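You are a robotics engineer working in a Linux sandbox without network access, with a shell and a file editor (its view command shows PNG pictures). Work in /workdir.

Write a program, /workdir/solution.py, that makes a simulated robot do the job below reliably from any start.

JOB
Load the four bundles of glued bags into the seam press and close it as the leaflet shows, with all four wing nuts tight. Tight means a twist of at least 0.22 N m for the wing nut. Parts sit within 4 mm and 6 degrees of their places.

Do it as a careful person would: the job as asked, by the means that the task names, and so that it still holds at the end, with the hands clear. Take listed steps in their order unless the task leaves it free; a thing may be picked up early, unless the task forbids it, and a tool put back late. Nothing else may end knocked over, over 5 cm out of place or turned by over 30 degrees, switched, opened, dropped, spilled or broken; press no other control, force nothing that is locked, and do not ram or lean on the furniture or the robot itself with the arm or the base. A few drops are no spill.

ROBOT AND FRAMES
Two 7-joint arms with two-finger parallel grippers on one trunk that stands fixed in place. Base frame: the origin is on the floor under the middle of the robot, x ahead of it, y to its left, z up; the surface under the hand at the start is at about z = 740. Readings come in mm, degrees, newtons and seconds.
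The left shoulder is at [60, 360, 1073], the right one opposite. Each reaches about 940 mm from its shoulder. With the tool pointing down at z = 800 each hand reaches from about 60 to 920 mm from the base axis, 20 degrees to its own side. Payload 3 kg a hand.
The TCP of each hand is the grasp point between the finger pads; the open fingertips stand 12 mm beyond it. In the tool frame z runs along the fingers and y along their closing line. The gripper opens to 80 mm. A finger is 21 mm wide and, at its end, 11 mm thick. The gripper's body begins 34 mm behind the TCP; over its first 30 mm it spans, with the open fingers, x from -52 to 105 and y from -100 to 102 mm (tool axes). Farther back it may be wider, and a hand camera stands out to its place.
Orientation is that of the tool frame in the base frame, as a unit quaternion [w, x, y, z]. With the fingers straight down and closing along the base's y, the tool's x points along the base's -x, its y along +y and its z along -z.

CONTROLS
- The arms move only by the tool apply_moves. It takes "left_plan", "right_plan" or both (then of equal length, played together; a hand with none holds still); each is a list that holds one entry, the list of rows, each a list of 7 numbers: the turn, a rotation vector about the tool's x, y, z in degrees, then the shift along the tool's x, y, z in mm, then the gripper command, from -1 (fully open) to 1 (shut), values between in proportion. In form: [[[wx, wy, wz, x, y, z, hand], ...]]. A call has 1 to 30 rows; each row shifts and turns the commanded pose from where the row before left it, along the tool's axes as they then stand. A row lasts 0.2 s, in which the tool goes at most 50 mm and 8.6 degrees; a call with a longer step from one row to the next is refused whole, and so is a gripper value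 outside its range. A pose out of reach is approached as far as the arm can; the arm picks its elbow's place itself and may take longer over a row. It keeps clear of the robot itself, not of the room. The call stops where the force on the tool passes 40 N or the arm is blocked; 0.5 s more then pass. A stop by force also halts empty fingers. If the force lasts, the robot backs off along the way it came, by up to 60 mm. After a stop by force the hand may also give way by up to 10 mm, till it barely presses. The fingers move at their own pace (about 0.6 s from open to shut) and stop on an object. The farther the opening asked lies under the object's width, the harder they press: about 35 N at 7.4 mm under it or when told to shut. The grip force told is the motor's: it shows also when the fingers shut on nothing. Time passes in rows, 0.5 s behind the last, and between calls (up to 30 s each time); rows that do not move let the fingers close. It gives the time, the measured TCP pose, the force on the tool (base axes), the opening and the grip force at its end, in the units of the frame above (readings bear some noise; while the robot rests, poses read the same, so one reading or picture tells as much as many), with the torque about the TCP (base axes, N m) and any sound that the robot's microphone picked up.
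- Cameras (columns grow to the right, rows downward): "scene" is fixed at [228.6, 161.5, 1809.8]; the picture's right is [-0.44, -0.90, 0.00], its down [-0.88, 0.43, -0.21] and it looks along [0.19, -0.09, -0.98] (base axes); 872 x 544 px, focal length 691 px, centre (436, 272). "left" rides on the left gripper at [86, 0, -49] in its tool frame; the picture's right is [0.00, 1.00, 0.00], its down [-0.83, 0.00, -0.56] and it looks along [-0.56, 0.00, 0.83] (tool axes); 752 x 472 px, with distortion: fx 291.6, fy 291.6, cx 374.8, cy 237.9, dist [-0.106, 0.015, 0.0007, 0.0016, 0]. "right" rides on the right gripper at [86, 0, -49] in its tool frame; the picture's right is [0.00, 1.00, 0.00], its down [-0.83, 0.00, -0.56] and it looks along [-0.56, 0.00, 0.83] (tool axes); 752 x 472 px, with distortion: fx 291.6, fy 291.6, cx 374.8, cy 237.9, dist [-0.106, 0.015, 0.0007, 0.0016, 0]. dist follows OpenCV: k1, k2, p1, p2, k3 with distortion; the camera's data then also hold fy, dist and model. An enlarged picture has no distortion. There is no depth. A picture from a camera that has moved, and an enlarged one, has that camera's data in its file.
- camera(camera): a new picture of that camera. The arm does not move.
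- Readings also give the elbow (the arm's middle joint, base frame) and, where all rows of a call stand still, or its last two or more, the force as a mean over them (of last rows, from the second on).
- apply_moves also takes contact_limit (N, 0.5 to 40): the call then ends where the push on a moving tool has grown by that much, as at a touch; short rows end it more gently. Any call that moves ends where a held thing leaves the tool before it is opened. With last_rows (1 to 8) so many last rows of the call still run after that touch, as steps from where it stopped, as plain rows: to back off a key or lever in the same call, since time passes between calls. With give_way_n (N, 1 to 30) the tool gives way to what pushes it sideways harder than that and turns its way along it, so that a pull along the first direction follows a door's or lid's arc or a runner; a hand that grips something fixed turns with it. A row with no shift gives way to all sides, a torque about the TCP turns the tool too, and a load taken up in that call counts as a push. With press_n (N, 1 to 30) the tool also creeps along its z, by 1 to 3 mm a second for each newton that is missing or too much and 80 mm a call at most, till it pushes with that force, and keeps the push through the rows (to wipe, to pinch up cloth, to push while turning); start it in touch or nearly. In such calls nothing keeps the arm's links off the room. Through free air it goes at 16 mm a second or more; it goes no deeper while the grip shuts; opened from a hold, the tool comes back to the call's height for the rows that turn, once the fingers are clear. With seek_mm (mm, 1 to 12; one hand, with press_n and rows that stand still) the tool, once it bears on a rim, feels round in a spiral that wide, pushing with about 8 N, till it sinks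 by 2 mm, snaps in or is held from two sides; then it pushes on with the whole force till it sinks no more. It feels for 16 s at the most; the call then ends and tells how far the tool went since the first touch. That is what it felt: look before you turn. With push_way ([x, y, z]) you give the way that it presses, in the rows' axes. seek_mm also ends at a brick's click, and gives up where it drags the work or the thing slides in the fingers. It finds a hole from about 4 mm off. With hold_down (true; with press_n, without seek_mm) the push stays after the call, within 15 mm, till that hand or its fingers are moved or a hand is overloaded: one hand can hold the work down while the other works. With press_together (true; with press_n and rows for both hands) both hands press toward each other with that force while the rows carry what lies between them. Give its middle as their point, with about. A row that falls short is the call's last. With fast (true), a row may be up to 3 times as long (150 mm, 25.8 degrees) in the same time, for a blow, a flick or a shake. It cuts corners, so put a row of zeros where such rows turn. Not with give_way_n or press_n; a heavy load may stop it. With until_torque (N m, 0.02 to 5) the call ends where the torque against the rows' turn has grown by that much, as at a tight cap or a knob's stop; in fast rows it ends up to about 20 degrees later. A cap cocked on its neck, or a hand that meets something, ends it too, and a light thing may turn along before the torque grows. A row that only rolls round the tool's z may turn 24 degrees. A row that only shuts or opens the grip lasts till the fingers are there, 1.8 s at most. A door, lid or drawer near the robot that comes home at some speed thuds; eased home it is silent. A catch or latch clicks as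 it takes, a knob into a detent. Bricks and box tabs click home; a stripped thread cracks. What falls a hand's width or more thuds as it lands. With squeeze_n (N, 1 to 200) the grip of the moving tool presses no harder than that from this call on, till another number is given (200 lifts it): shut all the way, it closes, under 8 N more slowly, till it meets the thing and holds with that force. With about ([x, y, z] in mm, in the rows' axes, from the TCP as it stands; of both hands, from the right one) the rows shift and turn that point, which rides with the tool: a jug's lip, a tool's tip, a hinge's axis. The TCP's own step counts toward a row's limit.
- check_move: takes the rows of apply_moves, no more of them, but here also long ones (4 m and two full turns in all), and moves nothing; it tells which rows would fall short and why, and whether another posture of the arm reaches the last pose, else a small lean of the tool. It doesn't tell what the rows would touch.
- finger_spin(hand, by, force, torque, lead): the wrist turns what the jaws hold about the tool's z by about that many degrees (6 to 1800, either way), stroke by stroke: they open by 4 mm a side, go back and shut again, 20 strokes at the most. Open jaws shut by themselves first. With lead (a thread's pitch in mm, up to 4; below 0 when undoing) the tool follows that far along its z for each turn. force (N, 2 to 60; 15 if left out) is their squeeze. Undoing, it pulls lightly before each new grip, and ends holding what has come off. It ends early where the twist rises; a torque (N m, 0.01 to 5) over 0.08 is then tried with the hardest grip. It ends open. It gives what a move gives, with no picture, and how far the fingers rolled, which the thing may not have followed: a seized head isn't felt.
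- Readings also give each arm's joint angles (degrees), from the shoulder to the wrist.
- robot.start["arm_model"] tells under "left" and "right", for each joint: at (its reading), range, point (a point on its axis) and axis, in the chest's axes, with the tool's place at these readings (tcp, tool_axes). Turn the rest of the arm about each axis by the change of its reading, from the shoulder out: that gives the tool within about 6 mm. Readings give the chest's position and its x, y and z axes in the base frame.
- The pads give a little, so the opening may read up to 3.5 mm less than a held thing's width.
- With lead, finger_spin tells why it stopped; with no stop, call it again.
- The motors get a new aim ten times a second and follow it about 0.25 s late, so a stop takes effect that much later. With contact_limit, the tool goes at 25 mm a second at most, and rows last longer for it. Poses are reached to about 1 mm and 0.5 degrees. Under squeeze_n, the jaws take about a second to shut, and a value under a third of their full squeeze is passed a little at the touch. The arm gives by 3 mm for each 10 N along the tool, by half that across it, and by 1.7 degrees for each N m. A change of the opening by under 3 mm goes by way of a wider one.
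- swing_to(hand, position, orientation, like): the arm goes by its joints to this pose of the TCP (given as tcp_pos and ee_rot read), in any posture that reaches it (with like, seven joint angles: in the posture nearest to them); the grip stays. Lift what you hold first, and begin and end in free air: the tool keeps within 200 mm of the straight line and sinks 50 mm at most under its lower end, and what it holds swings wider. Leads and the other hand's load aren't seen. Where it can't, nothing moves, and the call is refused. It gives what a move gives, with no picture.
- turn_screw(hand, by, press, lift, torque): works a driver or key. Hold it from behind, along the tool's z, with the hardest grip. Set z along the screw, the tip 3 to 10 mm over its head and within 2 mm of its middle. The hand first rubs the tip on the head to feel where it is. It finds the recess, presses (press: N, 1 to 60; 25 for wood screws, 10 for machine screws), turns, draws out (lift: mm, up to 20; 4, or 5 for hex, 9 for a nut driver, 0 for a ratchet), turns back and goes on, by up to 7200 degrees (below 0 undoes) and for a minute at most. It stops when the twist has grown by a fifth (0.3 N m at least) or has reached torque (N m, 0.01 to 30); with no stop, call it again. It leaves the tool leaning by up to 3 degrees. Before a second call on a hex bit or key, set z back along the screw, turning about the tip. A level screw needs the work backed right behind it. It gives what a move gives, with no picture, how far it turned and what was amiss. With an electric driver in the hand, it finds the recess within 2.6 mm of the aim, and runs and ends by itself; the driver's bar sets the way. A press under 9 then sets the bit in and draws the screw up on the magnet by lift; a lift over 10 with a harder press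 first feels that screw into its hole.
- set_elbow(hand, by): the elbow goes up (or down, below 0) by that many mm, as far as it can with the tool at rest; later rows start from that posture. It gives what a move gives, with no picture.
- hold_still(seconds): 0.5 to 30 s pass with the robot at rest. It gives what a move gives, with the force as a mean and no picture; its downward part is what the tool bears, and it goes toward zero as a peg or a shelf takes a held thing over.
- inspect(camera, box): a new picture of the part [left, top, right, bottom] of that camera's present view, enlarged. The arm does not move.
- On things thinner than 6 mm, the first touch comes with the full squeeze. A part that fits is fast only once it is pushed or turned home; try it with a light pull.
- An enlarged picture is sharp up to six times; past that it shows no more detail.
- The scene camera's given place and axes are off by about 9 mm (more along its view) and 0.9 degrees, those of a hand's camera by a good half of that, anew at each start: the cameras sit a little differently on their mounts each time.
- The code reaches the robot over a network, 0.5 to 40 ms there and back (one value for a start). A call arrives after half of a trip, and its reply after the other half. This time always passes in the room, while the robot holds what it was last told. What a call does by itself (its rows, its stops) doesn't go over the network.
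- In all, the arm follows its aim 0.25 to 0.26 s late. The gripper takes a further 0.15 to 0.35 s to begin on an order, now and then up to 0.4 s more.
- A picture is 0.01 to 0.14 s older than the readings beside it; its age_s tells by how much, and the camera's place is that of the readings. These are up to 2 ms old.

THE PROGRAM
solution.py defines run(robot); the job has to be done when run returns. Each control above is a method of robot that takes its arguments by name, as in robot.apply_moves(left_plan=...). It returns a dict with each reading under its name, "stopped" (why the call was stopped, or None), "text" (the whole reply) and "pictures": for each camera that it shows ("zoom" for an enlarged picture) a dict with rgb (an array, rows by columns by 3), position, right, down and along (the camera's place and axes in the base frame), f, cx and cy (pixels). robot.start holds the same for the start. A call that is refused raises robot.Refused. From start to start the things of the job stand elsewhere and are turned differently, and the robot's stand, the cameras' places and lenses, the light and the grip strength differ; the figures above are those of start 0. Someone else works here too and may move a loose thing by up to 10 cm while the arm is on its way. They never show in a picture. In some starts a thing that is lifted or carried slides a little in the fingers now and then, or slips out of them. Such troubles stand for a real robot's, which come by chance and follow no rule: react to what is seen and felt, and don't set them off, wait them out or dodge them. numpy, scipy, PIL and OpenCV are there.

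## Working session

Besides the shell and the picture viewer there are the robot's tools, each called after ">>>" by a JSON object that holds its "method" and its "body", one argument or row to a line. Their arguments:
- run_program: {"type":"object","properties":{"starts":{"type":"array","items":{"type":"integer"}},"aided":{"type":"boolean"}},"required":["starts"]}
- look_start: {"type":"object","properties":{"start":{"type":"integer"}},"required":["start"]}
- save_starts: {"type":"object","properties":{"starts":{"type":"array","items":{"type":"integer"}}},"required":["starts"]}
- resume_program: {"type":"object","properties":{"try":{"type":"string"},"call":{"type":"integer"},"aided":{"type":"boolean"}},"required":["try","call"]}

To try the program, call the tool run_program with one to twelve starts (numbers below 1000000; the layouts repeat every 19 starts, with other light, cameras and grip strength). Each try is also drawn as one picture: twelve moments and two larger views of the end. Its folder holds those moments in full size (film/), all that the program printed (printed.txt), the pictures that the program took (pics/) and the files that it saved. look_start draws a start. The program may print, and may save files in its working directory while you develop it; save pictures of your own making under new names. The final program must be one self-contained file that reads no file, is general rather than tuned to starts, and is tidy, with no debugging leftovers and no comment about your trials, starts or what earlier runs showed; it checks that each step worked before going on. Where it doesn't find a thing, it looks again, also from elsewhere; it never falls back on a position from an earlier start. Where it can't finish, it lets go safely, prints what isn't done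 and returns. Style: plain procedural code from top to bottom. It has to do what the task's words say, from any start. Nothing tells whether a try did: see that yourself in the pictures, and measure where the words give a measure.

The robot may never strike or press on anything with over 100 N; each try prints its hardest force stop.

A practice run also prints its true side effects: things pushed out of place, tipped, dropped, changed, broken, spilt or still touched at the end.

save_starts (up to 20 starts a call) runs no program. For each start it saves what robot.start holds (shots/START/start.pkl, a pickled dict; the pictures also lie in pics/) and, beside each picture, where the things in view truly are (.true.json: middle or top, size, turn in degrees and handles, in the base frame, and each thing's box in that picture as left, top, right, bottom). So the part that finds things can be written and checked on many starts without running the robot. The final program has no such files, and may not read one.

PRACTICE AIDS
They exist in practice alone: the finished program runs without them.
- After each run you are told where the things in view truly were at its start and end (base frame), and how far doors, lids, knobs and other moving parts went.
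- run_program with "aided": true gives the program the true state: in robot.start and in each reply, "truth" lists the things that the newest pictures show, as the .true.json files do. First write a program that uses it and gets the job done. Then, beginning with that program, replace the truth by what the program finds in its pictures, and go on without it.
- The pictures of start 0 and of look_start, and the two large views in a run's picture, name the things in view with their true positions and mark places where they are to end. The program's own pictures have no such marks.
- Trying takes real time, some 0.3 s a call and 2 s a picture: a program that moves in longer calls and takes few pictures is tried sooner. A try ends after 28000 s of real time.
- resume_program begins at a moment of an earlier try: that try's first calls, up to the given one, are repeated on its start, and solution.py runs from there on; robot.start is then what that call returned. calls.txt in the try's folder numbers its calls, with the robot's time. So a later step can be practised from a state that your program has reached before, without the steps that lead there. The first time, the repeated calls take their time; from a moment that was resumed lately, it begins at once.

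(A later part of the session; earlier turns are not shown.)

```bash
cd /workdir/dev; cat p5_job.py | sed -n 1,380p
```

```text
# ---------------------------------------------------------------- picking and placing

# Heights over the table: a carried part's underside, and a nut's where it takes the thread and on its washer.
CARRY, THREAD_TOP, NUT_SEAT = 135, 106.3, 99
PITCH = 1.25
# No part on its own weighs on the hand with this many newtons; a corner of the press weighs more.
HEAVIEST = 7
# How far the wrist turns to each side of its middle.
SWING = 112
# The grips on a nut that is on its stud: width between the fingers, height of the fingertips, turn of the hand.
ACROSS_TIPS, ON_HUB = (42, 9, 90), (16.6, 4, 0)
CLEAR_OF_WINGS = 52
HOPS = [(0, 0)] + [(r * np.cos(a), r * np.sin(a)) for r, n in ((1, 6), (2, 12)) for a in np.arange(n) * 2 * np.pi / n]


class Setback(Exception):
    """A step went wrong in a way that a new look and another try may mend."""


def refit(pic, thing, sigma, more=()):
    """The pose of a thing in a picture, where the other things and more shapes may hide parts of it."""
    sigma = np.array(sigma, float)
    if thing['name'] == 'washer':
        sigma[5] = .01
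    pose, quality = fit_well(pic, SHAPE[thing['name']], thing['pose'], sigma, covers(thing) + list(more))
    log('    fit', pic['hand'], thing['name'], untwist(inv(thing['pose']) @ pose), quality)  # DEV
    return pose, quality


def hand_shape(hand):
    return [(HAND + finger_shape(reading(hand, 'opening')), tool(hand))]


def close_look(hand, part):
    return look(hand, middle(part['name'], part['pose']), 170) if part['name'] in SMALL else look(hand)


def back(G, distance):
    return G @ frame((0, 0, -distance))


def refresh_press(pic):
    pose, quality = fit_press(pic, [3, 3, 1, .2, .2, 1])
    if quality > .75 and in_view(pic, put(bed()['pose'], surface('bed'))).mean() > .5:
        move_press(bed(), pose)


def refresh_neighbours(pic, part):
    """Measure anew the press and the loose things round a part, so that the gaps between them are known."""
    for thing in [bed()] + loose_parts():
        points = put(thing['pose'], surface(thing['name']))
        distance = np.linalg.norm(points[:, :2] - part['pose'][:2, 3], axis=1).min()
        if thing is bed() and distance < 130:
            refresh_press(pic)
        elif thing is not part and distance < 70:
            pose, quality = refit(pic, thing, [3, 3, 1, .2, .2, 1])
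            if quality > .75 and in_view(pic, points).mean() > .5:
                thing['pose'] = lying(pose)


def sight(hand, part, sigma, pic=None):
    """Measure a loose part anew, from close by."""
    pose, quality = refit(pic or close_look(hand, part), part, sigma)
    if quality < .62:
        state['refuted'].append(part['pose'])
        raise Setback('is not where it was seen')
    part['pose'] = lying(pose)


def hover(way):
    """Bring the open fingers high over a part, with the other hand out of the way."""
    hand, G = way['hand'], back(grip_pose(way), 120)
    way['tried'] = grip_pose(way)
    park(OTHER[hand], G[:2, 3])
    rise(hand)
    swing(hand, up(G, 80))
    state['grip'][hand] = 1 - way['opening'] / 40
    go(hand, G)
    if np.linalg.norm((tool(hand) - G)[:3, 3]) > 15:
        raise Setback('is out of reach for this grip')


def close_in(way):
    """Bring the open fingers down round a part, guided by the hand's camera."""
    hand, part = way['hand'], way['part']
    blocked = glide(hand, back(grip_pose(way), 26), pace=.12, limit=8)
    if not blocked:
        sight(hand, part, [1, 1, 1, 1, 1, 1] if toppled(part) else [1.3, 1.3, .6, .1, .1, 1])
        G = grip_pose(way)
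        touched = glide(hand, back(G, 21), G, pace=.08, limit=6)
        blocked = (inv(tool(hand)) @ G)[2, 3] > (2.5 if touched else 5)
    if blocked:
        log('  blocked', untwist(inv(tool(hand)) @ grip_pose(way)), ft(hand))  # DEV
        raise Setback('could not be reached: the hand was stopped')
    if toppled(part) and part['name'] == 'wing nut':
        glide(hand, up(tool(hand), -2.5), pace=.01, limit=1.5)
        log('  ground', tool(hand)[2, 3] - grip_pose(way)[2, 3], ft(hand))  # DEV


def reach(way):
    """Put the open fingers round a loose part; tells whether there was room for the hand."""
    hand, part = way['hand'], way['part']
    log('FETCH', part['name'], hand, part['pose'][:3, 3], 'rel', way['rel'][:3, 3], wrist(hand, grip_pose(way)), lean_of(way['rel']), 'open', way['opening'], 'cost', way['cost'])  # DEV
    hover(way)
    pic = look(hand)
    refresh_neighbours(pic, part)
    sigma = [4, 4, 4, 2, 2, 2] if toppled(part) else [4, 4, 1.5, .3, .3, 3]
    sight(hand, part, sigma, None if part['name'] in SMALL else pic)
    gap = room(grip_pose(way), way['width'], obstacles(state['things'], part['pose'], part))
    log('  gap', gap)  # DEV
    if gap < ROOM - 1:
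        state['failed'].append(grip_pose(way))
        return False
    state['grip'][hand] = 1 - (way['width'] + np.clip(gap, ROOM, 10)) / 40
    close_in(way)
    return True


def grip(way):
    opening = open_to(way['hand'], 0)
    log('  opening', opening, ft(way['hand']))  # DEV
    if not way['width'] - 4 < opening < way['width'] + 2:
        raise Setback('was not gripped')
    way.update(held=inv(grip_pose(way)) @ way['part']['pose'], origin=tool(way['hand']), ground=footing(way['part']))


def held_fast(hand, height, step, most, **options):
    """Lift the hand by that height, step by step; tells whether what it holds pulled back with over that force."""
    for _ in range(int(np.ceil(height / step))):
        glide(hand, up(tool(hand), step), pace=.07, **options)
        log('  pull', tool(hand)[2, 3], ft(hand))  # DEV
        if reading(hand, 'force')[2] < -most:
            return True
    return False


def draw_out(way):
    """Lift a part clear of the press, making sure that the press does not come along."""
    if held_fast(way['hand'], TABLE + CARRY - way['part']['pose'][2, 3], 6, HEAVIEST, give_way=4):
        raise Setback('is stuck')
    check_hold(way)


def fetch(way):
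    """Grip a part and lift it; tells whether there was room for the hand."""
    hand, part = way['hand'], way['part']
    if not reach(way):
        return False
    grip(way)
    if not on_table(way['ground']):
        draw_out(way)
    out = back(tool(hand), 25)
    carry(way, out, up(out, max(TABLE + CARRY - part['pose'][2, 3] - 22, 15)))
    return True


def holding(way):
    return 'origin' in way and state['grip'][way['hand']] > .9 and reading(way['hand'], 'opening') > way['width'] - 4


def check_hold(way):
    way['part']['pose'] = tool(way['hand']) @ way['held']
    if not holding(way):
        raise Setback('slipped out of the fingers')


def carry(way, *goals):
    stopped = go(way['hand'], *goals, pace=.6)['stopped']
    check_hold(way)
    if stopped:
        raise Setback('met something on its way')


def measure_hold(way, pic=None):
    """See how the part sits between the fingers."""
    part = way['part']
    check_hold(way)
    pic = pic or close_look(way['hand'], part)
    across = np.abs(way['held'][1, :3])
    sigma = np.r_[2 - 1.6 * across, .5 + 1.5 * across]
    if part['name'] == 'washer':
        sigma = np.array([1.5, 1.5, 2, 1.5, 1.5, .01])
    pose, quality = best_of(fit_well(pic, SHAPE[part['name']], part['pose'], sigma * [1, 1, 1, k, k, k])
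                            for k in (.5, 3))
    log('    in hand', untwist(inv(part['pose']) @ pose), quality)  # DEV
    if quality < .55:
        raise Setback('has shifted in the fingers')
    way['held'], part['pose'] = inv(pic['tool']) @ pose, pose


def lower(way, depth, limit=4, **options):
    """Lower a held part that far, or till a second touch confirms the first; gives the way that is left."""
    hand = way['hand']
    z = tool(hand)[2, 3] - depth
    for _ in range(2):
        touched = glide(hand, up(tool(hand), z - tool(hand)[2, 3]), pace=.07, limit=limit, **options)
        check_hold(way)
        if not touched:
            break
    log('  left', tool(hand)[2, 3] - z)  # DEV
    return tool(hand)[2, 3] - z


def over(way, place, height):
    """The tool's pose that holds the part over a place in the press, its underside that high above the bed's."""
    return bed()['pose'] @ up(place, height - place[2, 3]) @ way['spin'] @ inv(way['held'])


def let_go(way, gap=5):
    """Open the fingers by a little, and draw them back."""
    hand = way['hand']
    state['grip'][hand] = 1 - (way['width'] + gap) / 40
    glide(hand, back(tool(hand), 1))
    open_to(hand, way['width'] + gap)
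    glide(hand, back(tool(hand), 30), pace=.2)


def set_down(way, G):
    """Take a held part to the table, where the tool's pose G puts it; the hand travels upright."""
    hand, body = way['hand'], put(way['held'], surface(way['part']['name']))
    ends = [tool(hand), back(G, 25)]
    path = [ends[0], *[tool_at(T[:3, 3], tool_yaw(hand, T)) for T in ends], ends[1]]
    high = max(tool(hand)[2, 3], TABLE + CARRY - min((body @ T[2, :3]).min() for T in path))
    carry(way, *[up(T, high - T[2, 3]) for T in path], up(back(G, 25), 4), back(up(G, 8), 8))
    lower(way, 22)
    let_go(way)


def shift(way):
    """Take a part to another spot on the table, and look how a toppled one has come to lie."""
    part, was_toppled = way['part'], toppled(way['part'])
    log('SHIFT to', way['goal'][:3, 3], lean_of(way['goal']), 'part lean', np.degrees(np.arccos(min(1, (way['goal'] @ way['held'])[2, 2]))))  # DEV
    if fetch(way):
        set_down(way, way['goal'])
        part['pose'] = flat(np.r_[part['pose'][:2, 3], TABLE], yaw_of(part['pose']))
        if was_toppled:
            survey()


def push(way):
    """Push a part with the shut fingers, and look where it has come to lie."""
    hand, part = way['hand'], way['part']
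    log('PUSH', way['stroke'])  # DEV
    if reach(way):
        start = tool(hand)
        if glide(hand, shifted(start, way['stroke']), pace=.1, limit=12):
            state['failed'].append(start)
        log('  pushed', (tool(hand) - start)[:3, 3], ft(hand))  # DEV
        glide(hand, up(shifted(tool(hand), -4 * way['stroke'] / np.linalg.norm(way['stroke'])), 30), pace=.2)
        part.update(way['moved'], lost=True)
        survey()


def seat(way, place, **options):
    """Lower a part onto what lies under its place, and let go."""
    check_hold(way)
    if lower(way, way['part']['pose'][2, 3] - bed()['pose'][2, 3] - place[2, 3] + 5, **options) > 9.5:
        raise Setback('does not go down to its place')
    let_go(way)


def lay_bundle(way, place):
    """Lower a bundle into its pocket, guided by a picture that shows both."""
    hand = way['hand']
    carry(way, over(way, place, CARRY))
    carry(way, over(way, place, place[2, 3] + 28))
    pic = look(hand)
    measure_hold(way, pic)
    under = top_board()
    pose, quality = refit(pic, under, [2, 2, 1, .1, .1, .4])
    if quality < .6:
        raise Setback('was not put in: the press is not where it was seen')
    move_press(under, pose)
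    glide(hand, over(way, place, place[2, 3] + 20), pace=.1)
    seat(way, place)


def thread_on(way, place, hop):
    """Lower a part onto its studs, trying a little to each side where it meets their tops."""
    hand = way['hand']
    glide(hand, over(way, place, STUD_TOP + 4), pace=.15)
    top, last = tool(hand)[2, 3] - 4, np.zeros(2)
    for offset in hop * np.array(HOPS):
        if (offset != last).any():
            glide(hand, shifted(tool(hand), np.r_[offset - last, 3]), pace=.1)
        last = offset
        touched = glide(hand, up(tool(hand), top - 8 - tool(hand)[2, 3]), pace=.04, limit=3)
        log('  hop', offset, touched, tool(hand)[2, 3] - top, ft(hand))  # DEV
        check_hold(way)
        if not touched or tool(hand)[2, 3] < top - 4:
            return seat(way, place, limit=5, give_way=2)
    raise Setback('does not go onto the studs')


def lay_board(way, place):
    """The other hand's camera, which stays at rest, sees first the press and then the board held over it."""
    hand, part = way['hand'], way['part']
    pic = look(OTHER[hand], put(bed()['pose'], [0, 0, 55]), 380)
    seen_bed, bed_quality = fit_press(pic, [3, 3, 1, .2, .2, .5], hand_shape(hand))
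    carry(way, over(way, place, CARRY))
    measure_hold(way)
    carry(way, over(way, place, STUD_TOP + 12))
    pic = look(OTHER[hand], put(bed()['pose'], [0, 0, STUD_TOP + 15]), 340)
    seen_part, part_quality = refit(pic, part, [3, 3, 1, .3, .3, .5], hand_shape(hand))
    if min(bed_quality, part_quality) < .62:
        raise Setback('was not put in: the press is not where it was seen')
    move_press(bed(), level(part['pose']) @ inv(level(seen_part)) @ level(seen_bed))
    thread_on(way, place, 1.6)


def lay_bar(way, place):
    """Hold a bar beside its two studs, so that one picture shows it and them; then lower it onto them."""
    hand = way['hand']
    outward = 35 * np.sign(place[0, 3]) * bed()['pose'][:3, 0]
    carry(way, shifted(over(way, place, CARRY), outward))
    carry(way, shifted(over(way, place, STUD_TOP + 15), outward))
    pic = look(hand)
    measure_hold(way, pic)
    studs = [piece for b in (-1, 1) for piece in stud(place[0, 3], STUD_Y * b, place[2, 3])]
    pose, quality = fit(pic, studs, bed()['pose'], [2, 2, 1, .1, .1, .3], covers(bed()))
    log('    studs', untwist(inv(bed()['pose']) @ pose), quality)  # DEV
    if quality < .55:
        raise Setback('was not put in: the studs are not where they were seen')
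    move_press(bed(), pose)
    glide(hand, over(way, place, STUD_TOP + 8), pace=.2)
    thread_on(way, place, 1.5)


def aim_at_stud(way, place):
    """Bring a washer or nut close over its stud, guided by a picture that shows both."""
    hand, part = way['hand'], way['part']
    measure_hold(way)
    carry(way, over(way, place, CARRY + 15))
    pose, press_quality = fit_press(look(hand), [3, 3, 1, .1, .1, .5])
    if press_quality > .7:
        move_press(bed(), pose)
    glide(hand, over(way, place, STUD_TOP + 15), pace=.2)
    check_hold(way)
    foot = bed()['pose'] @ flat((*place[:2, 3], 0), 0)
    pic = look(hand, put(foot, [0, 0, STUD_TOP + 5]), 130)
    measure_hold(way, pic)
    in_hand = [(SHAPE[part['name']], part['pose'])]
    seen, quality = fit_well(pic, stud(0, 0, place[2, 3] + 1), foot, [2, 2, 1, .03, .03, .01], in_hand)
    log('    stud', tool(hand)[:3, :3].T @ (seen - foot)[:3, 3], quality)  # DEV
    if quality > .58:
        move_press(bed(), shifted(bed()['pose'], put(seen, [0, 0, STUD_TOP]) - put(foot, [0, 0, STUD_TOP])))
    elif press_quality < .7:
        raise Setback('was not put in: the stud is not where it was seen')
    glide(hand, over(way, place, STUD_TOP + 4), pace=.15)


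def seek(way):
    """Feel round for the stud, and push the part onto it."""
    play(way['hand'], [np.zeros(6)] * 5, press_n=8, seek_mm=4)
    check_hold(way)


def lay_washer(way, place):
    """Lower a washer onto its stud, feeling for the stud if the washer meets its top."""
    hand = way['hand']
    aim_at_stud(way, place)
    top = tool(hand)[2, 3] - 4
    if glide(hand, up(tool(hand), -12), pace=.04, limit=3):
        log('  touch', tool(hand)[2, 3] - top)  # DEV
        seek(way)
    if tool(hand)[2, 3] > top - 5:
        raise Setback('does not go onto its stud')
    seat(way, place, limit=5, give_way=2)


def roll(hand, degrees, step, axis=(0, 0, 1), **options):
    """Turn the tool clockwise, as seen from above, in rows of that many degrees.

    Gives how far it turned, and whether it was stopped.
    """
    n, before = int(abs(degrees) / step) + 1, wrist(hand, tool(hand))
    reply = play(hand, [np.r_[np.multiply(axis, degrees / n), 0, 0, 0]] * n + [np.zeros(6)] * 2, **options)
    return before - wrist(hand, tool(hand)), bool(reply['stopped'])
```

```bash
cd /workdir/dev; cat p5_job.py | sed -n 380,720p; cat tplan2.py; cat t53.py; ps aux | grep python | head
```

```text
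    return before - wrist(hand, tool(hand)), bool(reply['stopped'])


def face(way, kind):
    """Choose, of the two grips of that kind on a nut, the one that leaves the wrist a long turn."""
    width, tip, spin = kind
    rels = [flat((0, 0, 0), spin + half) @ tool_at((0, 0, tip + TIP), 0) for half in (0, 180)]
    rel = min(rels, key=lambda rel: abs(wrist(way['hand'], way['part']['pose'] @ rel) - 25))
    way.update(width=width, opening=width + 10, rel=rel)


def screw(way, most, step, torque):
    """Turn down the nut between the open fingers, stroke by stroke; gives the angle at which the twist rose, if any."""
    hand, nut = way['hand'], way['part']
    start, turned = nut['pose'], 0
    while True:
        opening = open_to(hand, 0)
        if not way['width'] - 4 < opening < way['width'] + 7:
            raise Setback('was not gripped')
        stroke = min(wrist(hand, tool(hand)) + SWING, most - turned)
        angle, stopped = roll(hand, stroke, step, until_torque=torque, give_way_n=30)
        turned += angle
        nut['pose'] = up(start, -turned / 360 * PITCH) @ flat((0, 0, 0), -turned)
        off = (grip_pose(way) - tool(hand))[:3, 3]
        log('  stroke', off, turned, stopped, ft(hand), opening, reading(hand, 'opening'))  # DEV
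        if reading(hand, 'opening') < way['width'] - 4:
            raise Setback('slipped out of the fingers')
        if stopped or turned > most - 20:
            let_go(way, CLEAR_OF_WINGS - way['width'])
            return turned if stopped else None
        open_to(hand, CLEAR_OF_WINGS)
        onto_nut, half_turn_back = [np.r_[0, 0, 0, .7 * off @ tool(hand)[:3, :3]]], [[0, 0, -22.5, 0, 0, 0]] * 8
        play(hand, onto_nut + half_turn_back + [np.zeros(6)] * 2, give_way_n=30)


def over_washer(nut):
    return nut['pose'][2, 3] - bed()['pose'][2, 3] - NUT_SEAT


def run_down(way):
    """Spin a nut that has just taken the thread down to a little over its washer, so that the boards stay level."""
    hand, nut = way['hand'], way['part']
    open_to(hand, CLEAR_OF_WINGS)
    face(way, ACROSS_TIPS)
    glide(hand, grip_pose(way), pace=1)
    screw(way, (over_washer(nut) - .5) / PITCH * 360, 23, .15)


def start_thread(way):
    """Turn a nut on the top of its stud, and try with a light pull whether the thread has taken."""
    hand, nut = way['hand'], way['part']
    seek(way)
    turning = dict(axis=-way['held'][:3, 2], about=way['held'][:3, 3].tolist())
    angle, jammed = roll(hand, wrist(hand, tool(hand)) + SWING, 8, press_n=4, until_torque=.15, **turning)
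    check_hold(way)
    pose = level(nut['pose'])
    log('  turned', angle, over_washer(nut), ft(hand))  # DEV
    if jammed:
        roll(hand, -angle - 10, 8, give_way_n=30, **turning)
        raise Setback('went onto its stud crooked')
    if not held_fast(hand, 8, 2, 4.5):
        raise Setback('did not take the thread')
    pose[2, 3] = bed()['pose'][2, 3] + THREAD_TOP - angle / 360 * PITCH
    nut.update(pose=pose, loaded=True)
    attempt(run_down, dict(part=nut, hand=hand))


def lay_nut(way, place):
    """Set a nut on its stud, with the wrist wound up for a long first turn, and screw it on."""
    hand = way['hand']
    way['spin'] = way['spin'] @ flat((0, 0, 0), SWING - wrist(hand, over(way, place, STUD_TOP)))
    aim_at_stud(way, place)
    top = tool(hand)[2, 3] - 4  # DEV
    if not glide(hand, up(tool(hand), -12), pace=.03, limit=3):
        raise Setback('missed its stud')
    log('  touch', tool(hand)[2, 3] - top, ft(hand))  # DEV
    start_thread(way)


def sits(name, pose, place):
    """Whether a part in that pose lies flat at a place in the press; one that is down on its studs can't be far off."""
    off = inv(bed()['pose'] @ place) @ pose
    askew = 0 if name in SMALL else abs(nearest(yaw_of(off), 0, 180))
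    return (np.linalg.norm(off[:2, 3]) < (3.6 if name == 'bundle' else 8) and abs(off[2, 3]) < 3.6
            and lean_of(off) < (1.2 if name in STACK else 5) and askew < 4)


def check_seat(hand, part, place):
    """Look from above whether a part lies at its place."""
    name, before, under = part['name'], part['pose'], top_board()
    go(hand, up(tool(hand), max(TABLE + place[2, 3] + 80, TABLE + 165) - tool(hand)[2, 3]))
    part['pose'] = bed()['pose'] @ place
    pic = close_look(hand, part)
    if name == 'bundle':
        pose, quality = refit(pic, under, [2, 2, 1, .1, .1, .5])
        if quality > .7:
            move_press(under, pose)
    pose, quality = refit(pic, part, [2, 2, 2, 1, 1, 1])
    part['loaded'] = quality > .6 and sits(name, pose, place)
    part['pose'] = bed()['pose'] @ place if part['loaded'] else pose if quality > .6 else before
    if part['loaded'] and is_board(part):
        refresh_press(pic)
    return part['loaded']


def put_back(way):
    """Set a held part down where it was taken or, if that was not on the table, on a free spot."""
    way['part']['pose'] = tool(way['hand']) @ way['held']
    draw_out(way)
    free = None if on_table(way['ground']) else way_to_shift(settable([way]), state['things'], easy_to_take)
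    set_down(way, free['goal'] if free else way['origin'])


def release(way):
    """Let go of what the hand still holds: on the table if it can be taken there, else on what lies under it."""
    hand = way['hand']
    try:
        if holding(way):
            put_back(way)
    except (Setback, state['robot'].Refused):
        if holding(way):
            glide(hand, up(tool(hand), TABLE + TIP - tool(hand)[2, 3]), pace=.07, limit=4)
    open_to(hand, max(way['width'] + 5, reading(hand, 'opening')))
    go(hand, back(tool(hand), 30), pace=.4)


def attempt(action, way, *arguments):
    """Do something with a part; if that goes wrong, empty the hand and look at everything anew."""
    part = way['part']
    try:
        return action(way, *arguments)
    except Setback as trouble:
        print(f"The {part['name']} {trouble}; looking again.")
    except state['robot'].Refused as refusal:
        print(f"A move for the {part['name']} was refused ({refusal}); looking again.")
    state['setbacks'] = state.get('setbacks', 0) + 1  # DEV
    state['failed'] += [way['tried']] if 'tried' in way else []
    release(way)
    if state['setbacks'] > MAX_SETBACKS: raise KeyboardInterrupt  # DEV
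    part['lost'] = not part['loaded']
    survey()
    return False


def easy_to_take(part, things, most=3):
    """Whether a part can be picked with ease from among these things when its turn comes."""
    if part['name'] not in STACK:
        things = [thing for thing in things if thing['name'] not in STACK]
        things += [dict(name=name, pose=bed()['pose'] @ place) for name, place, _ in STEPS if name in STACK]
    return any(way['cost'] < most for way in ways_to_pick(part, things))


def move_aside(parts, works=easy_to_take):
    """Take the first of these parts that a hand can get at to a better spot; tells whether there was one."""
    for part in parts:
        way = way_to_better(part, state['things'], works)
        if way:
            attempt(push if 'stroke' in way else shift, way)
            return True
    return False


def clear_round_press():
    """Move aside the small parts that the hands could not get at once the press stands loaded."""
    for _ in range(12):
        later = [part for part in loose_parts() if part['name'] not in STACK]
        if not move_aside(part for part in later if not easy_to_take(part, state['things'], 6)):
            break


def choose_first_pocket():
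    """Turn the bed's frame so that the first bundle goes in on the side away from the nearest clamp bar."""
    if 'step' in state: return  # DEV
    sides = [(inv(bed()['pose']) @ part['pose'])[1, 3] for part in loose_parts() if part['name'] == 'clamp bar']
    if min(sides, key=abs, default=0) > 0:
        bed()['pose'] = bed()['pose'] @ flat((0, 0, 0), 180)


def loaded(name):
    return [thing for thing in state['things'] if thing['loaded'] and thing['name'] == name]


def loose_parts():
    return [thing for thing in known() if not thing['loaded'] and thing['name'] != 'leaflet']


def gap_between(part, other):
    points = [put(thing['pose'], surface(thing['name'])) for thing in (part, other)]
    return cKDTree(points[0]).query(points[1])[0].min()


def neighbours(parts):
    """The loose parts that lie close to any of these, the nearest first."""
    gaps = [(gap_between(part, other), other) for part in parts for other in loose_parts() if other is not part]
    return [other for gap, other in sorted(gaps, key=lambda pair: pair[0]) if gap < 25]


def put_in(way, place, lay):
    """Bring a part to its place, unless it has fallen right there, and check it; tells whether it is there now."""
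    hand, part = way['hand'], way['part']
    if apart(part['pose'], bed()['pose'] @ place) < 6:
        if part['name'] == 'wing nut' and lean_of(part['pose']) < 10 and reach(way):
            grip(way)
            start_thread(way)
            return True
        hover(way)
        if check_seat(hand, part, place @ way['spin']):
            return True
    if not fetch(way):
        return False
    lay(way, place)
    if not part['loaded'] and not check_seat(hand, part, place @ way['spin']):
        raise Setback('does not lie at its place')
    return True


def load(name, place, lay):
    """Put a part of that kind at a place in the press; parts that have fallen onto something are seen to first."""
    def best_way(parts, things, most=20):
        ways = [way_to_load(part, bed()['pose'] @ place, things) for part in parts if part['name'] == name]
        return min((way for way in ways if way and way['cost'] < most), key=lambda way: way['cost'], default=None)

    for tries in range(20):
        wanted = [part for part in loose_parts() if KIND[part['name']] == name]
        astray = [part for part in loose_parts() if not on_table(footing(part))] if tries < 8 else []
        way = best_way(astray, state['things'])
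        if not way and move_aside(astray):
            continue
        way = way or best_way(wanted, state['things'])
        if way:
            if attempt(put_in, way, place, lay):
                return True
        elif not move_aside(wanted, lambda moved, others: best_way([moved], others, 8)):
            if not move_aside(neighbours(wanted)):
                survey()
    return False


# ---------------------------------------------------------------- tightening

# The twist, in N m, that each nut must hold: well over the 0.22 that is asked for.
TIGHT = .4
# How far the fingers turn on a nut's hub before they bear on its wings, and a little more.
PLAY, LITTLE = 30, 12


def tighten(way):
    """Turn a nut with its wings borne by the fingers; tells whether it held against the twist at once."""
    hand, nut = way['hand'], way['part']
    face(way, ON_HUB)
    log('TIGHTEN', hand, nut['pose'][:3, 3], wrist(hand, grip_pose(way)))  # DEV
    hover(way)
    refresh_press(look(hand))
    pic, p = close_look(hand, nut), nut['pose'][:3, 3]
    hub = guesses(pic, around(p, 7), .6, 'wing nut', [resting('wing nut', p[2])], 1)[0]
    poses = [hub @ flat((0, 0, 0), yaw) for yaw in range(0, 180, 15)] + [nut['pose']]
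    pose, quality = best_of(fit(pic, SHAPE['wing nut'], pose, [1.5, 1.5, 1, .3, .3, 6], covers(nut)) for pose in poses)
    log('    nut', untwist(inv(nut['pose']) @ pose), quality, over_washer(dict(pose=pose)))  # DEV
    if quality < .62:
        raise Setback('is not seen on its stud')
    nut['pose'] = level(pose)
    face(way, ON_HUB)
    go(hand, back(grip_pose(way), 70))
    close_in(way)
    turned = screw(way, 400 + 360 * max(0, over_washer(nut) - 2) / PITCH, 1.5, TIGHT)
    nut['pose'] = nut['pose'] @ flat((0, 0, 0), PLAY)
    return turned is not None and turned < PLAY + LITTLE and over_washer(nut) < 3.5


def tighten_all(nuts):
    """Tighten the nuts crosswise, round after round, till none of them gives any more."""
    for _ in range(12):
        checkpoint(16 + _)  # DEV
        for nut in nuts:
            hand = min(SIDE, key=lambda hand: abs(radius(hand, nut['pose'][:3, 3]) - 530))
            nut['tight'] = attempt(tighten, dict(part=nut, hand=hand))
        if all(nut['tight'] for nut in nuts):
            break


STACK = ('bundle', 'middle board', 'top board')
STEPS = ([('bundle', flat((0, POCKET_Y * side, 24), 0), lay_bundle) for side in (1, -1)]
         + [('middle board', flat((0, 0, 42), 0), lay_board)]
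         + [('bundle', flat((0, POCKET_Y * side, 48), 0), lay_bundle) for side in (1, -1)]
         + [('top board', flat((0, 0, 66), 0), lay_board)]
         + [('clamp bar', flat((STUD_X * end, 0, 78), 90), lay_bar) for end in (1, -1)]
         + [('washer', flat((STUD_X * a, STUD_Y * b, 90), 0), lay_washer) for a, b in CORNERS]
         + [('wing nut', flat((STUD_X * a, STUD_Y * b, NUT_SEAT), 0), lay_nut) for a, b in CORNERS])


def do_job():
    """Go through the leaflet's steps, as far as they can be done."""
    if not get_ready():
        return
    choose_first_pocket()
    k = -1  # DEV
    for name, place, lay in STEPS:
        k += 1  # DEV
        if k < state.get('step', 0): continue  # DEV
        checkpoint(k)  # DEV
        if name in STACK:
            clear_round_press()
        if not load(name, place, lay):
            return
    seats = [bed()['pose'] @ place for name, place, _ in STEPS if name == 'wing nut']
    tighten_all([min(loaded('wing nut'), key=lambda nut: apart(nut['pose'], place)) for place in seats])


def report():
    """Print what is not done."""
    left = {name: COUNT[name] - len(loaded(name)) for name, _, _ in STEPS}
    undone = [f'{count} x {name} to put in' for name, count in left.items() if count]
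    loose = sum(not nut.get('tight') for nut in loaded('wing nut')) + left['wing nut']
    undone += [f'{loose} x wing nut to tighten'] if loose else []
    if undone:
        print('Not done: ' + ', '.join(undone) + '.')
    else:
        print('The press is loaded and closed, and all four wing nuts are tight.')


def run(robot):
    begin(robot)
    restore()  # DEV
    try:
        do_job()
        for hand in SIDE:
            park(hand)
    except robot.Refused as refusal:
        print('The robot refused a call:', refusal)
    except KeyboardInterrupt:  # DEV
        print('ABORT')  # DEV
    finally:  # DEV
        dump()  # DEV
    report()
import pickle,time,sys,collections
d=sys.argv[1]
for f in ('p1_geom.py','p2_arm.py','p3_find.py','p4_plan.py','p5_job.py'): exec(open(d+'/'+f).read())
def log(*a): pass
L=pickle.load(open('layouts.pkl','rb'))
def shift(way):
    p=way['part']; out.append(f"[{p['name']} {p['pose'][:2,3].round().tolist()}>{(way['goal']@way['held'])[:2,3].round().tolist()} t{lean_of(way['rel']):.0f}]")
    p['pose']=level(way['goal']@way['held'])@noise()
def push(way):
    p=way['part']; out.append(f"[PUSH {p['name']} {p['pose'][:2,3].round().tolist()}>{way['moved']['pose'][:2,3].round().tolist()} t{lean_of(way['rel']):.0f}]")
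    p.update(way['moved']); p['pose']=p['pose']@noise()
def put_in(way,place,lay):
    out.append(way['part']['name'][0]+(f"{way['cost']:.0f}" if way['cost']>5 else ''))
    way['part'].update(pose=bed()['pose']@place@way['spin'],loaded=True); return True
def attempt(action,way,*a): return action(way,*a)
def survey(): raise KeyError
def noise(): return flat(np.r_[rng.normal(size=2)*.9,0],rng.normal()*.3)
def stranger():
    for _ in range(200):
        P=loose_parts()
        if not P: return
        p=P[rng.integers(len(P))]; a=rng.uniform(0,6.28); r=rng.uniform(30,100)
        new=dict(p,pose=shifted(p['pose'],[r*np.cos(a),r*np.sin(a),0])@flat((0,0,0),rng.uniform(-15,15)))
        pts=put(new['pose'],surface(p['name']))
        if min(inside_by(q) for q in pts[::7])>-10 and cKDTree(obstacles(state['things'],np.eye(4),p,np.inf)[:,:2]).query(pts[:,:2])[0].min()>8:
            p['pose']=new['pose']; out.append(f"<{p['name']} to {p['pose'][:2,3].round().tolist()}>"); return
for seed in range(int(sys.argv[2]),int(sys.argv[3])):
    i=seed%19; rng=np.random.default_rng(seed)
    t0=time.time(); things=[]; out=[]
    for n,T in L[i]:
        if not any(t['name']==n and apart(t['pose'],T)<5 for t in things): things.append(dict(name=n,pose=up(T@noise(),rng.normal()*.5),loaded=n=='bed',lost=False))
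    things.sort(key=lambda t:t['name']!='bed')
    state.update(things=things,failed=[],table=cv2.convexHull(obstacles(things,np.eye(4),None,np.inf)[:,:2].astype(np.float32)))
    choose_first_pocket(); when=rng.integers(0,14); ok='ok'
    for k,(name,place,lay) in enumerate(STEPS):
        if k==when: stranger()
        if k<(3 if 'old' in d else 6): clear_round_press()
        if not any(p['name']==name for p in loose_parts()): continue
        try:
            if not load(name,place,lay): ok='FAIL'; break
        except KeyError: out.append('NONE '+name); ok='FAIL'; break
    print(seed,i,ok,round(time.time()-t0),' '.join(out).replace('.0','')[:520],flush=True)
import sys
sys.argv=['x','.',sys.argv[1],str(int(sys.argv[1])+1)]
exec(open('tplan2.py').read())
np.set_printoptions(precision=1,suppress=True,linewidth=200)
print('bed',bed()['pose'][:3,3],yaw_of(bed()['pose']))
for t in loose_parts(): print(t['name'],t['pose'][:3,3],round(yaw_of(t['pose'])))
for part in loose_parts():
    if part['name']==name:
        points=obstacles(state['things'],part['pose'],part); res=[]
        for rel,width,awk in grips(part,TILTS):
            G=footing(part)@rel
            res.append((room(G,width,points),min(strain(h,G) for h in SIDE),rel[0,3],rel[2,3],lean_of(rel)))
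        res.sort(reverse=True)
        print(part['pose'][:3,3],'any',np.round(res[:3],1).tolist(),'reach',np.round([r for r in res if r[1]<np.inf][:3],1).tolist())
        print('  picks',len(ways_to_pick(part,state['things'])),len(ways_to_pick(part,state['things'],TILTS)),'push',way_to_push(part,state['things']) is not None)
import cv2
im=np.full((1100,800,3),255,np.uint8)
f=lambda p:(int(p[0]-100),int(560-p[1]))
cv2.polylines(im,[np.array([f(p) for p in state['table'][:,0]])],True,(0,200,0))
for t in state['things']:
    for p in put(t['pose'],surface(t['name'])): cv2.circle(im,f(p),1,(200,0,0) if t['loaded'] else (0,0,200),-1)
cv2.imwrite('/workdir/pics/a.png',im)
agent     4932  0.0  0.0   4320  2660 ?        S    21:49   0:00 grep python
```

```bash
cd /workdir/dev; export OMP_NUM_THREADS=1; python t53.py 38 | cut -c1-400
```

```text
38 0 FAIL 14 [clamp bar [513, 90]>[580, 100] t0] [washer [289, -91]>[540, -40] t0] [wing nut [269, 87]>[480, 260] t0] b b m NONE bundle
bed [400.1  72.7 740.4] 91.0807777735173
bundle [ 411.2 -185.1  740.5] -90
bundle [ 480.7 -152.3  739.5] -90
top board [563.  426.7 740.2] -98
clamp bar [581.4 101.3 740. ] 180
clamp bar [586.5 -10.3 739.5] 111
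washer [655.2  34.2 740. ] -61
washer [630.1 177.5 740.3] -172
washer [540.3 -40.9 740. ] -67
washer [662.3 231.8 739.8] 87
wing nut [531.4 227.7 740.7] 117
wing nut [570.9 156.4 740.7] 147
wing nut [480.8 259.9 740. ] 80
[ 411.2 -185.1  740.5] any [[2.5, inf, -50.0, 27.9, 45.0], [2.5, 0.0, -50.0, 27.9, 36.0], [2.5, 0.0, -50.0, 27.2, 24.0]] reach [[2.5, 0.0, -50.0, 27.9, 36.0], [2.5, 0.0, -50.0, 27.2, 24.0], [2.5, 0.0, -50.0, 25.9, 12.0]]
  picks 0 0 push False
[ 480.7 -152.3  739.5] any [[2.7, inf, -50.0, 27.9, 45.0], [2.7, 0.0, -50.0, 27.9, 36.0], [2.7, 0.0, -50.0, 27.2, 24.0]] reach [[2.7, 0.0, -50.0, 27.9, 36.0], [2.7, 0.0, -50.0, 27.2, 24.0], [2.6, 0.4, -38.0, 27.9, 36.0]]
  picks 0 0 push False
```

View /workdir/pics/a.png

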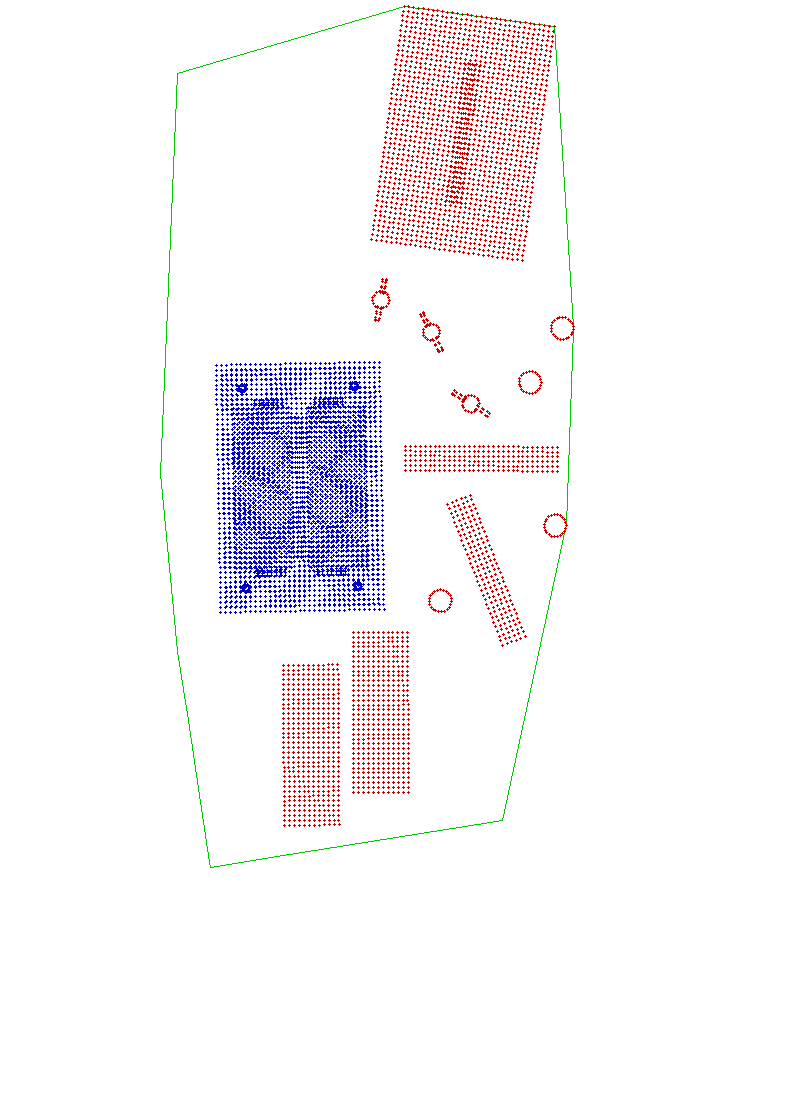

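```bash
cd /workdir/dev; cat p1_geom.py | sed -n 1,200p
```

```text
"""Load the seam press: bundles, boards, clamp bars, washers and wing nuts, in the leaflet's order.

The parts are found by fitting their outlines to the hand cameras' pictures. Each is picked, brought
over its place under the eye of a camera, lowered by feel and then looked at. The wing nuts are
tightened crosswise till each holds against the twist. After a setback the hand is emptied and
everything is looked at anew.

Lengths are in mm and angles in degrees. A pose is a 4 x 4 matrix. A part's frame has its origin in
the middle of its underside, x along its length and z up.

A thing is a dict: its name and pose, whether it is loaded (in the press) and whether it is lost.
A way is a dict that tells how a part is handled: the part, the hand, the tool's pose relative to the
part (rel), the part's pose in the tool (held), and the width between the fingers.
"""
from functools import cache
from itertools import product

import cv2
import numpy as np
from scipy.optimize import least_squares
from scipy.spatial import ConvexHull, cKDTree
from scipy.spatial.transform import Rotation

# ---------------------------------------------------------------- poses


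def frame(p=(0, 0, 0), R=np.eye(3)):
    T = np.eye(4)
    T[:3, :3], T[:3, 3] = R, p
    return T


def turn(axis, degrees):
    return Rotation.from_euler(axis, degrees, degrees=True).as_matrix()


def flat(p, yaw):
    return frame(p, turn('z', yaw))


def inv(T):
    return frame(-T[:3, :3].T @ T[:3, 3], T[:3, :3].T)


def put(T, points):
    return np.asarray(points, float) @ T[:3, :3].T + T[:3, 3]


def twist(d):
    """Pose from a shift and a rotation vector in degrees."""
    return frame(d[:3], Rotation.from_rotvec(d[3:], degrees=True).as_matrix())


def untwist(T):
    return np.r_[T[:3, 3], Rotation.from_matrix(T[:3, :3]).as_rotvec(degrees=True)]


def shifted(T, d):
    return frame(T[:3, 3] + d, T[:3, :3])


def up(T, dz):
    return shifted(T, [0, 0, dz])


def level(T):
    return flat(T[:3, 3], yaw_of(T))


def yaw_of(T):
    return np.degrees(np.arctan2(T[1, 0] - T[0, 1], T[0, 0] + T[1, 1]))


def lean_of(T):
    return np.degrees(np.arccos(min(1., abs(T[2, 2]))))


def nearest(angle, to, period=360):
    return to + (angle - to + period / 2) % period - period / 2


def apart(A, B):
    return np.linalg.norm(A[:2, 3] - B[:2, 3])


# ---------------------------------------------------------------- shapes


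def box(x, y, z, lx, ly, h):
    return 'box', np.array([x - lx / 2, y - ly / 2, z]), np.array([x + lx / 2, y + ly / 2, z + h])


def rod(x, y, z, r, h):
    return 'rod', np.array([x, y, z], float), r, h


def panel(x, y, z, lx, ly):
    return 'panel', *box(x, y, z, lx, ly, 0)[1:]


def ring(x, y, z, r):
    return 'ring', np.array([x, y, z], float), r


def plate(corners, thickness):
    """A convex outline in the x-z plane, that thick along y."""
    faces = [np.array([(x, y, z) for x, z in corners], float) for y in (-thickness / 2, thickness / 2)]
    return 'plate', faces, np.unique(ConvexHull(np.vstack(faces)).equations.round(6), axis=0)


def stud(x, y, z):
    return [rod(x, y, z, 3.92, STUD_TOP - 1.7 - z), rod(x, y, STUD_TOP - 1.7, 3, 1.7)]


CORNERS = [(-1, -1), (1, 1), (-1, 1), (1, -1)]
STUD_X, STUD_Y, STUD_TOP = 100, 56, 109
POCKET_Y = 37.5
TABLE = 740
WING = [(8, 2.5), (13.9, 4.2), (20.9, 12), (20.5, 19.3), (18.2, 22.3), (12.2, 22.4), (7.1, 12.1)]
SHAPE = {
    'bed': [box(0, 0, 0, 247.2, 163.2, 22.5), box(0, 0, 22.5, 139.2, 15.2, 10)]
    + [box(85 * a, 30 * b, 22.5, 5.4, 27.4, 6) for a, b in CORNERS]
    + [piece for a, b in CORNERS for piece in stud(STUD_X * a, STUD_Y * b, 22.5)],
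    'middle board': [box(0, 0, 0, 236, 152, 6), box(0, 0, 6, 139.5, 15.8, 10.7)]
    + [box(85 * a, 30 * b, 6, 5.6, 28, 5.8) for a, b in CORNERS]
    + [ring(STUD_X * a, STUD_Y * b, 6, 5.3) for a, b in CORNERS],
    'top board': [box(0, 0, 0, 235.6, 151.6, 11.5), box(0, 0, 11.5, 139.3, 15.3, 20.5)]
    + [ring(STUD_X * a, STUD_Y * b, 11.5, 5.3) for a, b in CORNERS],
    'leaflet': [box(155, 0, -2, 300, 420, 2), panel(50.5, -101.5, 0, 69, 102)],
    'bundle': [box(0, 0, 0, 160, 54.6, 18), panel(-44.55, 0, 18, 64, 48.1), panel(44.55, 0, 18, 64, 48.1)],
    'clamp bar': [box(0, 0, 0, 151.5, 24, 12), ring(-STUD_Y, 0, 12, 5.2), ring(STUD_Y, 0, 12, 5.2)],
    'bar on edge': [box(0, 0, 0, 151.5, 12, 24), panel(0, 0, .3, 151.5, 12)],
    'washer': [rod(0, 0, 0, 11, 9), ring(0, 0, 9, 4.6), ring(0, 0, .3, 11)],
    'wing nut': [rod(0, 0, 0, 8.4, 11.1), ring(0, 0, 11.1, 4.4), ring(0, 0, .3, 8.4)]
    + [plate([(a * x, z) for x, z in WING], 3.8) for a in (-1, 1)],
}
# In the tool's frame: the gripper's rail, its rounded body in five steps, the camera, its stalk and the wrist.
HAND = [box(0, 0, -34, 48, 170, 12), box(0, 0, -104, 62, 208, 73), box(0, 0, -104, 78, 166, 69),
        box(0, 0, -104, 92, 158, 63), box(0, 0, -104, 104, 150, 55), box(0, 0, -104, 82, 188, 56),
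        box(88, 0, -81, 34, 26, 33), box(55, 0, -95, 50, 10, 27), box(0, 0, -260, 170, 170, 156)]


def placed(shape, T):
    """A shape of boxes, rods and rings, moved to a level pose that is square to its axes."""
    return [(kind, *np.sort(put(T, s), 0)) if kind == 'box' else (kind, put(T, s[0]), *s[1:]) for kind, *s in shape]


def line_points(a, b, step):
    a, b = np.array(a, float), np.array(b, float)
    length = np.linalg.norm(b - a)
    n = max(1, int(length / step + .137))
    return a + ((np.arange(n) + .5) / n)[:, None] * (b - a), np.tile((b - a) / length, (n, 1))


def ring_points(centre, r, step):
    a = np.linspace(0, 2 * np.pi, max(12, int(2 * np.pi * r / step)), endpoint=False)
    return centre + r * np.c_[np.cos(a), np.sin(a), 0 * a], np.c_[-np.sin(a), np.cos(a), 0 * a]


def outline(shape, eye, step):
    """Points on the edges of a shape as seen from eye, and the edges' directions there."""
    edges = []
    for kind, *s in shape:
        if kind in ('box', 'panel'):
            lo, hi = s
            c = [(lo[0], lo[1]), (hi[0], lo[1]), (hi[0], hi[1]), (lo[0], hi[1])]
            edges += [line_points((*c[i - 1], hi[2]), (*c[i], hi[2]), 2 * step) for i in range(4)]
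        elif kind == 'rod':
            c, r, h = s
            edges.append(ring_points(c + [0, 0, h], r, step / 2))
            d = eye[:2] - c[:2]
            if np.linalg.norm(d) > 3 * r and h > 2:
                for a in np.arctan2(d[1], d[0]) + np.array([-1, 1]) * np.arccos(r / np.linalg.norm(d)):
                    foot = c + [r * np.cos(a), r * np.sin(a), 0]
                    edges.append(line_points(foot, foot + [0, 0, h], step))
        elif kind == 'ring':
            edges.append(ring_points(s[0], s[1], step / 2))
        elif kind == 'plate':
            edges += [line_points(a, b, step) for side in s[0] for a, b in zip(side, side[1:])]
    return np.vstack([e[0] for e in edges]), np.vstack([e[1] for e in edges])


def hidden(points, eye, shape, grow):
    """Which points the solids of a shape, grown by that much, hide from eye."""
    d = eye - points
    d[np.abs(d) < 1e-9] = 1e-9
    hit = np.zeros(len(points), bool)
    for kind, *s in shape:
        if kind == 'box':
            a, b = (s[0] - grow - points) / d, (s[1] + grow - points) / d
            t0, t1 = np.minimum(a, b).max(1), np.maximum(a, b).min(1)
        elif kind == 'rod':
            c, r, h = s
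            q = points[:, :2] - c[:2]
            A, B = (d[:, :2] ** 2).sum(1), (q * d[:, :2]).sum(1)
            root = np.sqrt(np.maximum(B * B - A * ((q * q).sum(1) - (r + grow) ** 2), 0))
            a, b = (c[2] - grow - points[:, 2]) / d[:, 2], (c[2] + h + grow - points[:, 2]) / d[:, 2]
            t0, t1 = np.maximum((-B - root) / A, np.minimum(a, b)), np.minimum((root - B) / A, np.maximum(a, b))
        elif kind == 'plate':
            slope = d @ s[1][:, :3].T + 1e-12
```

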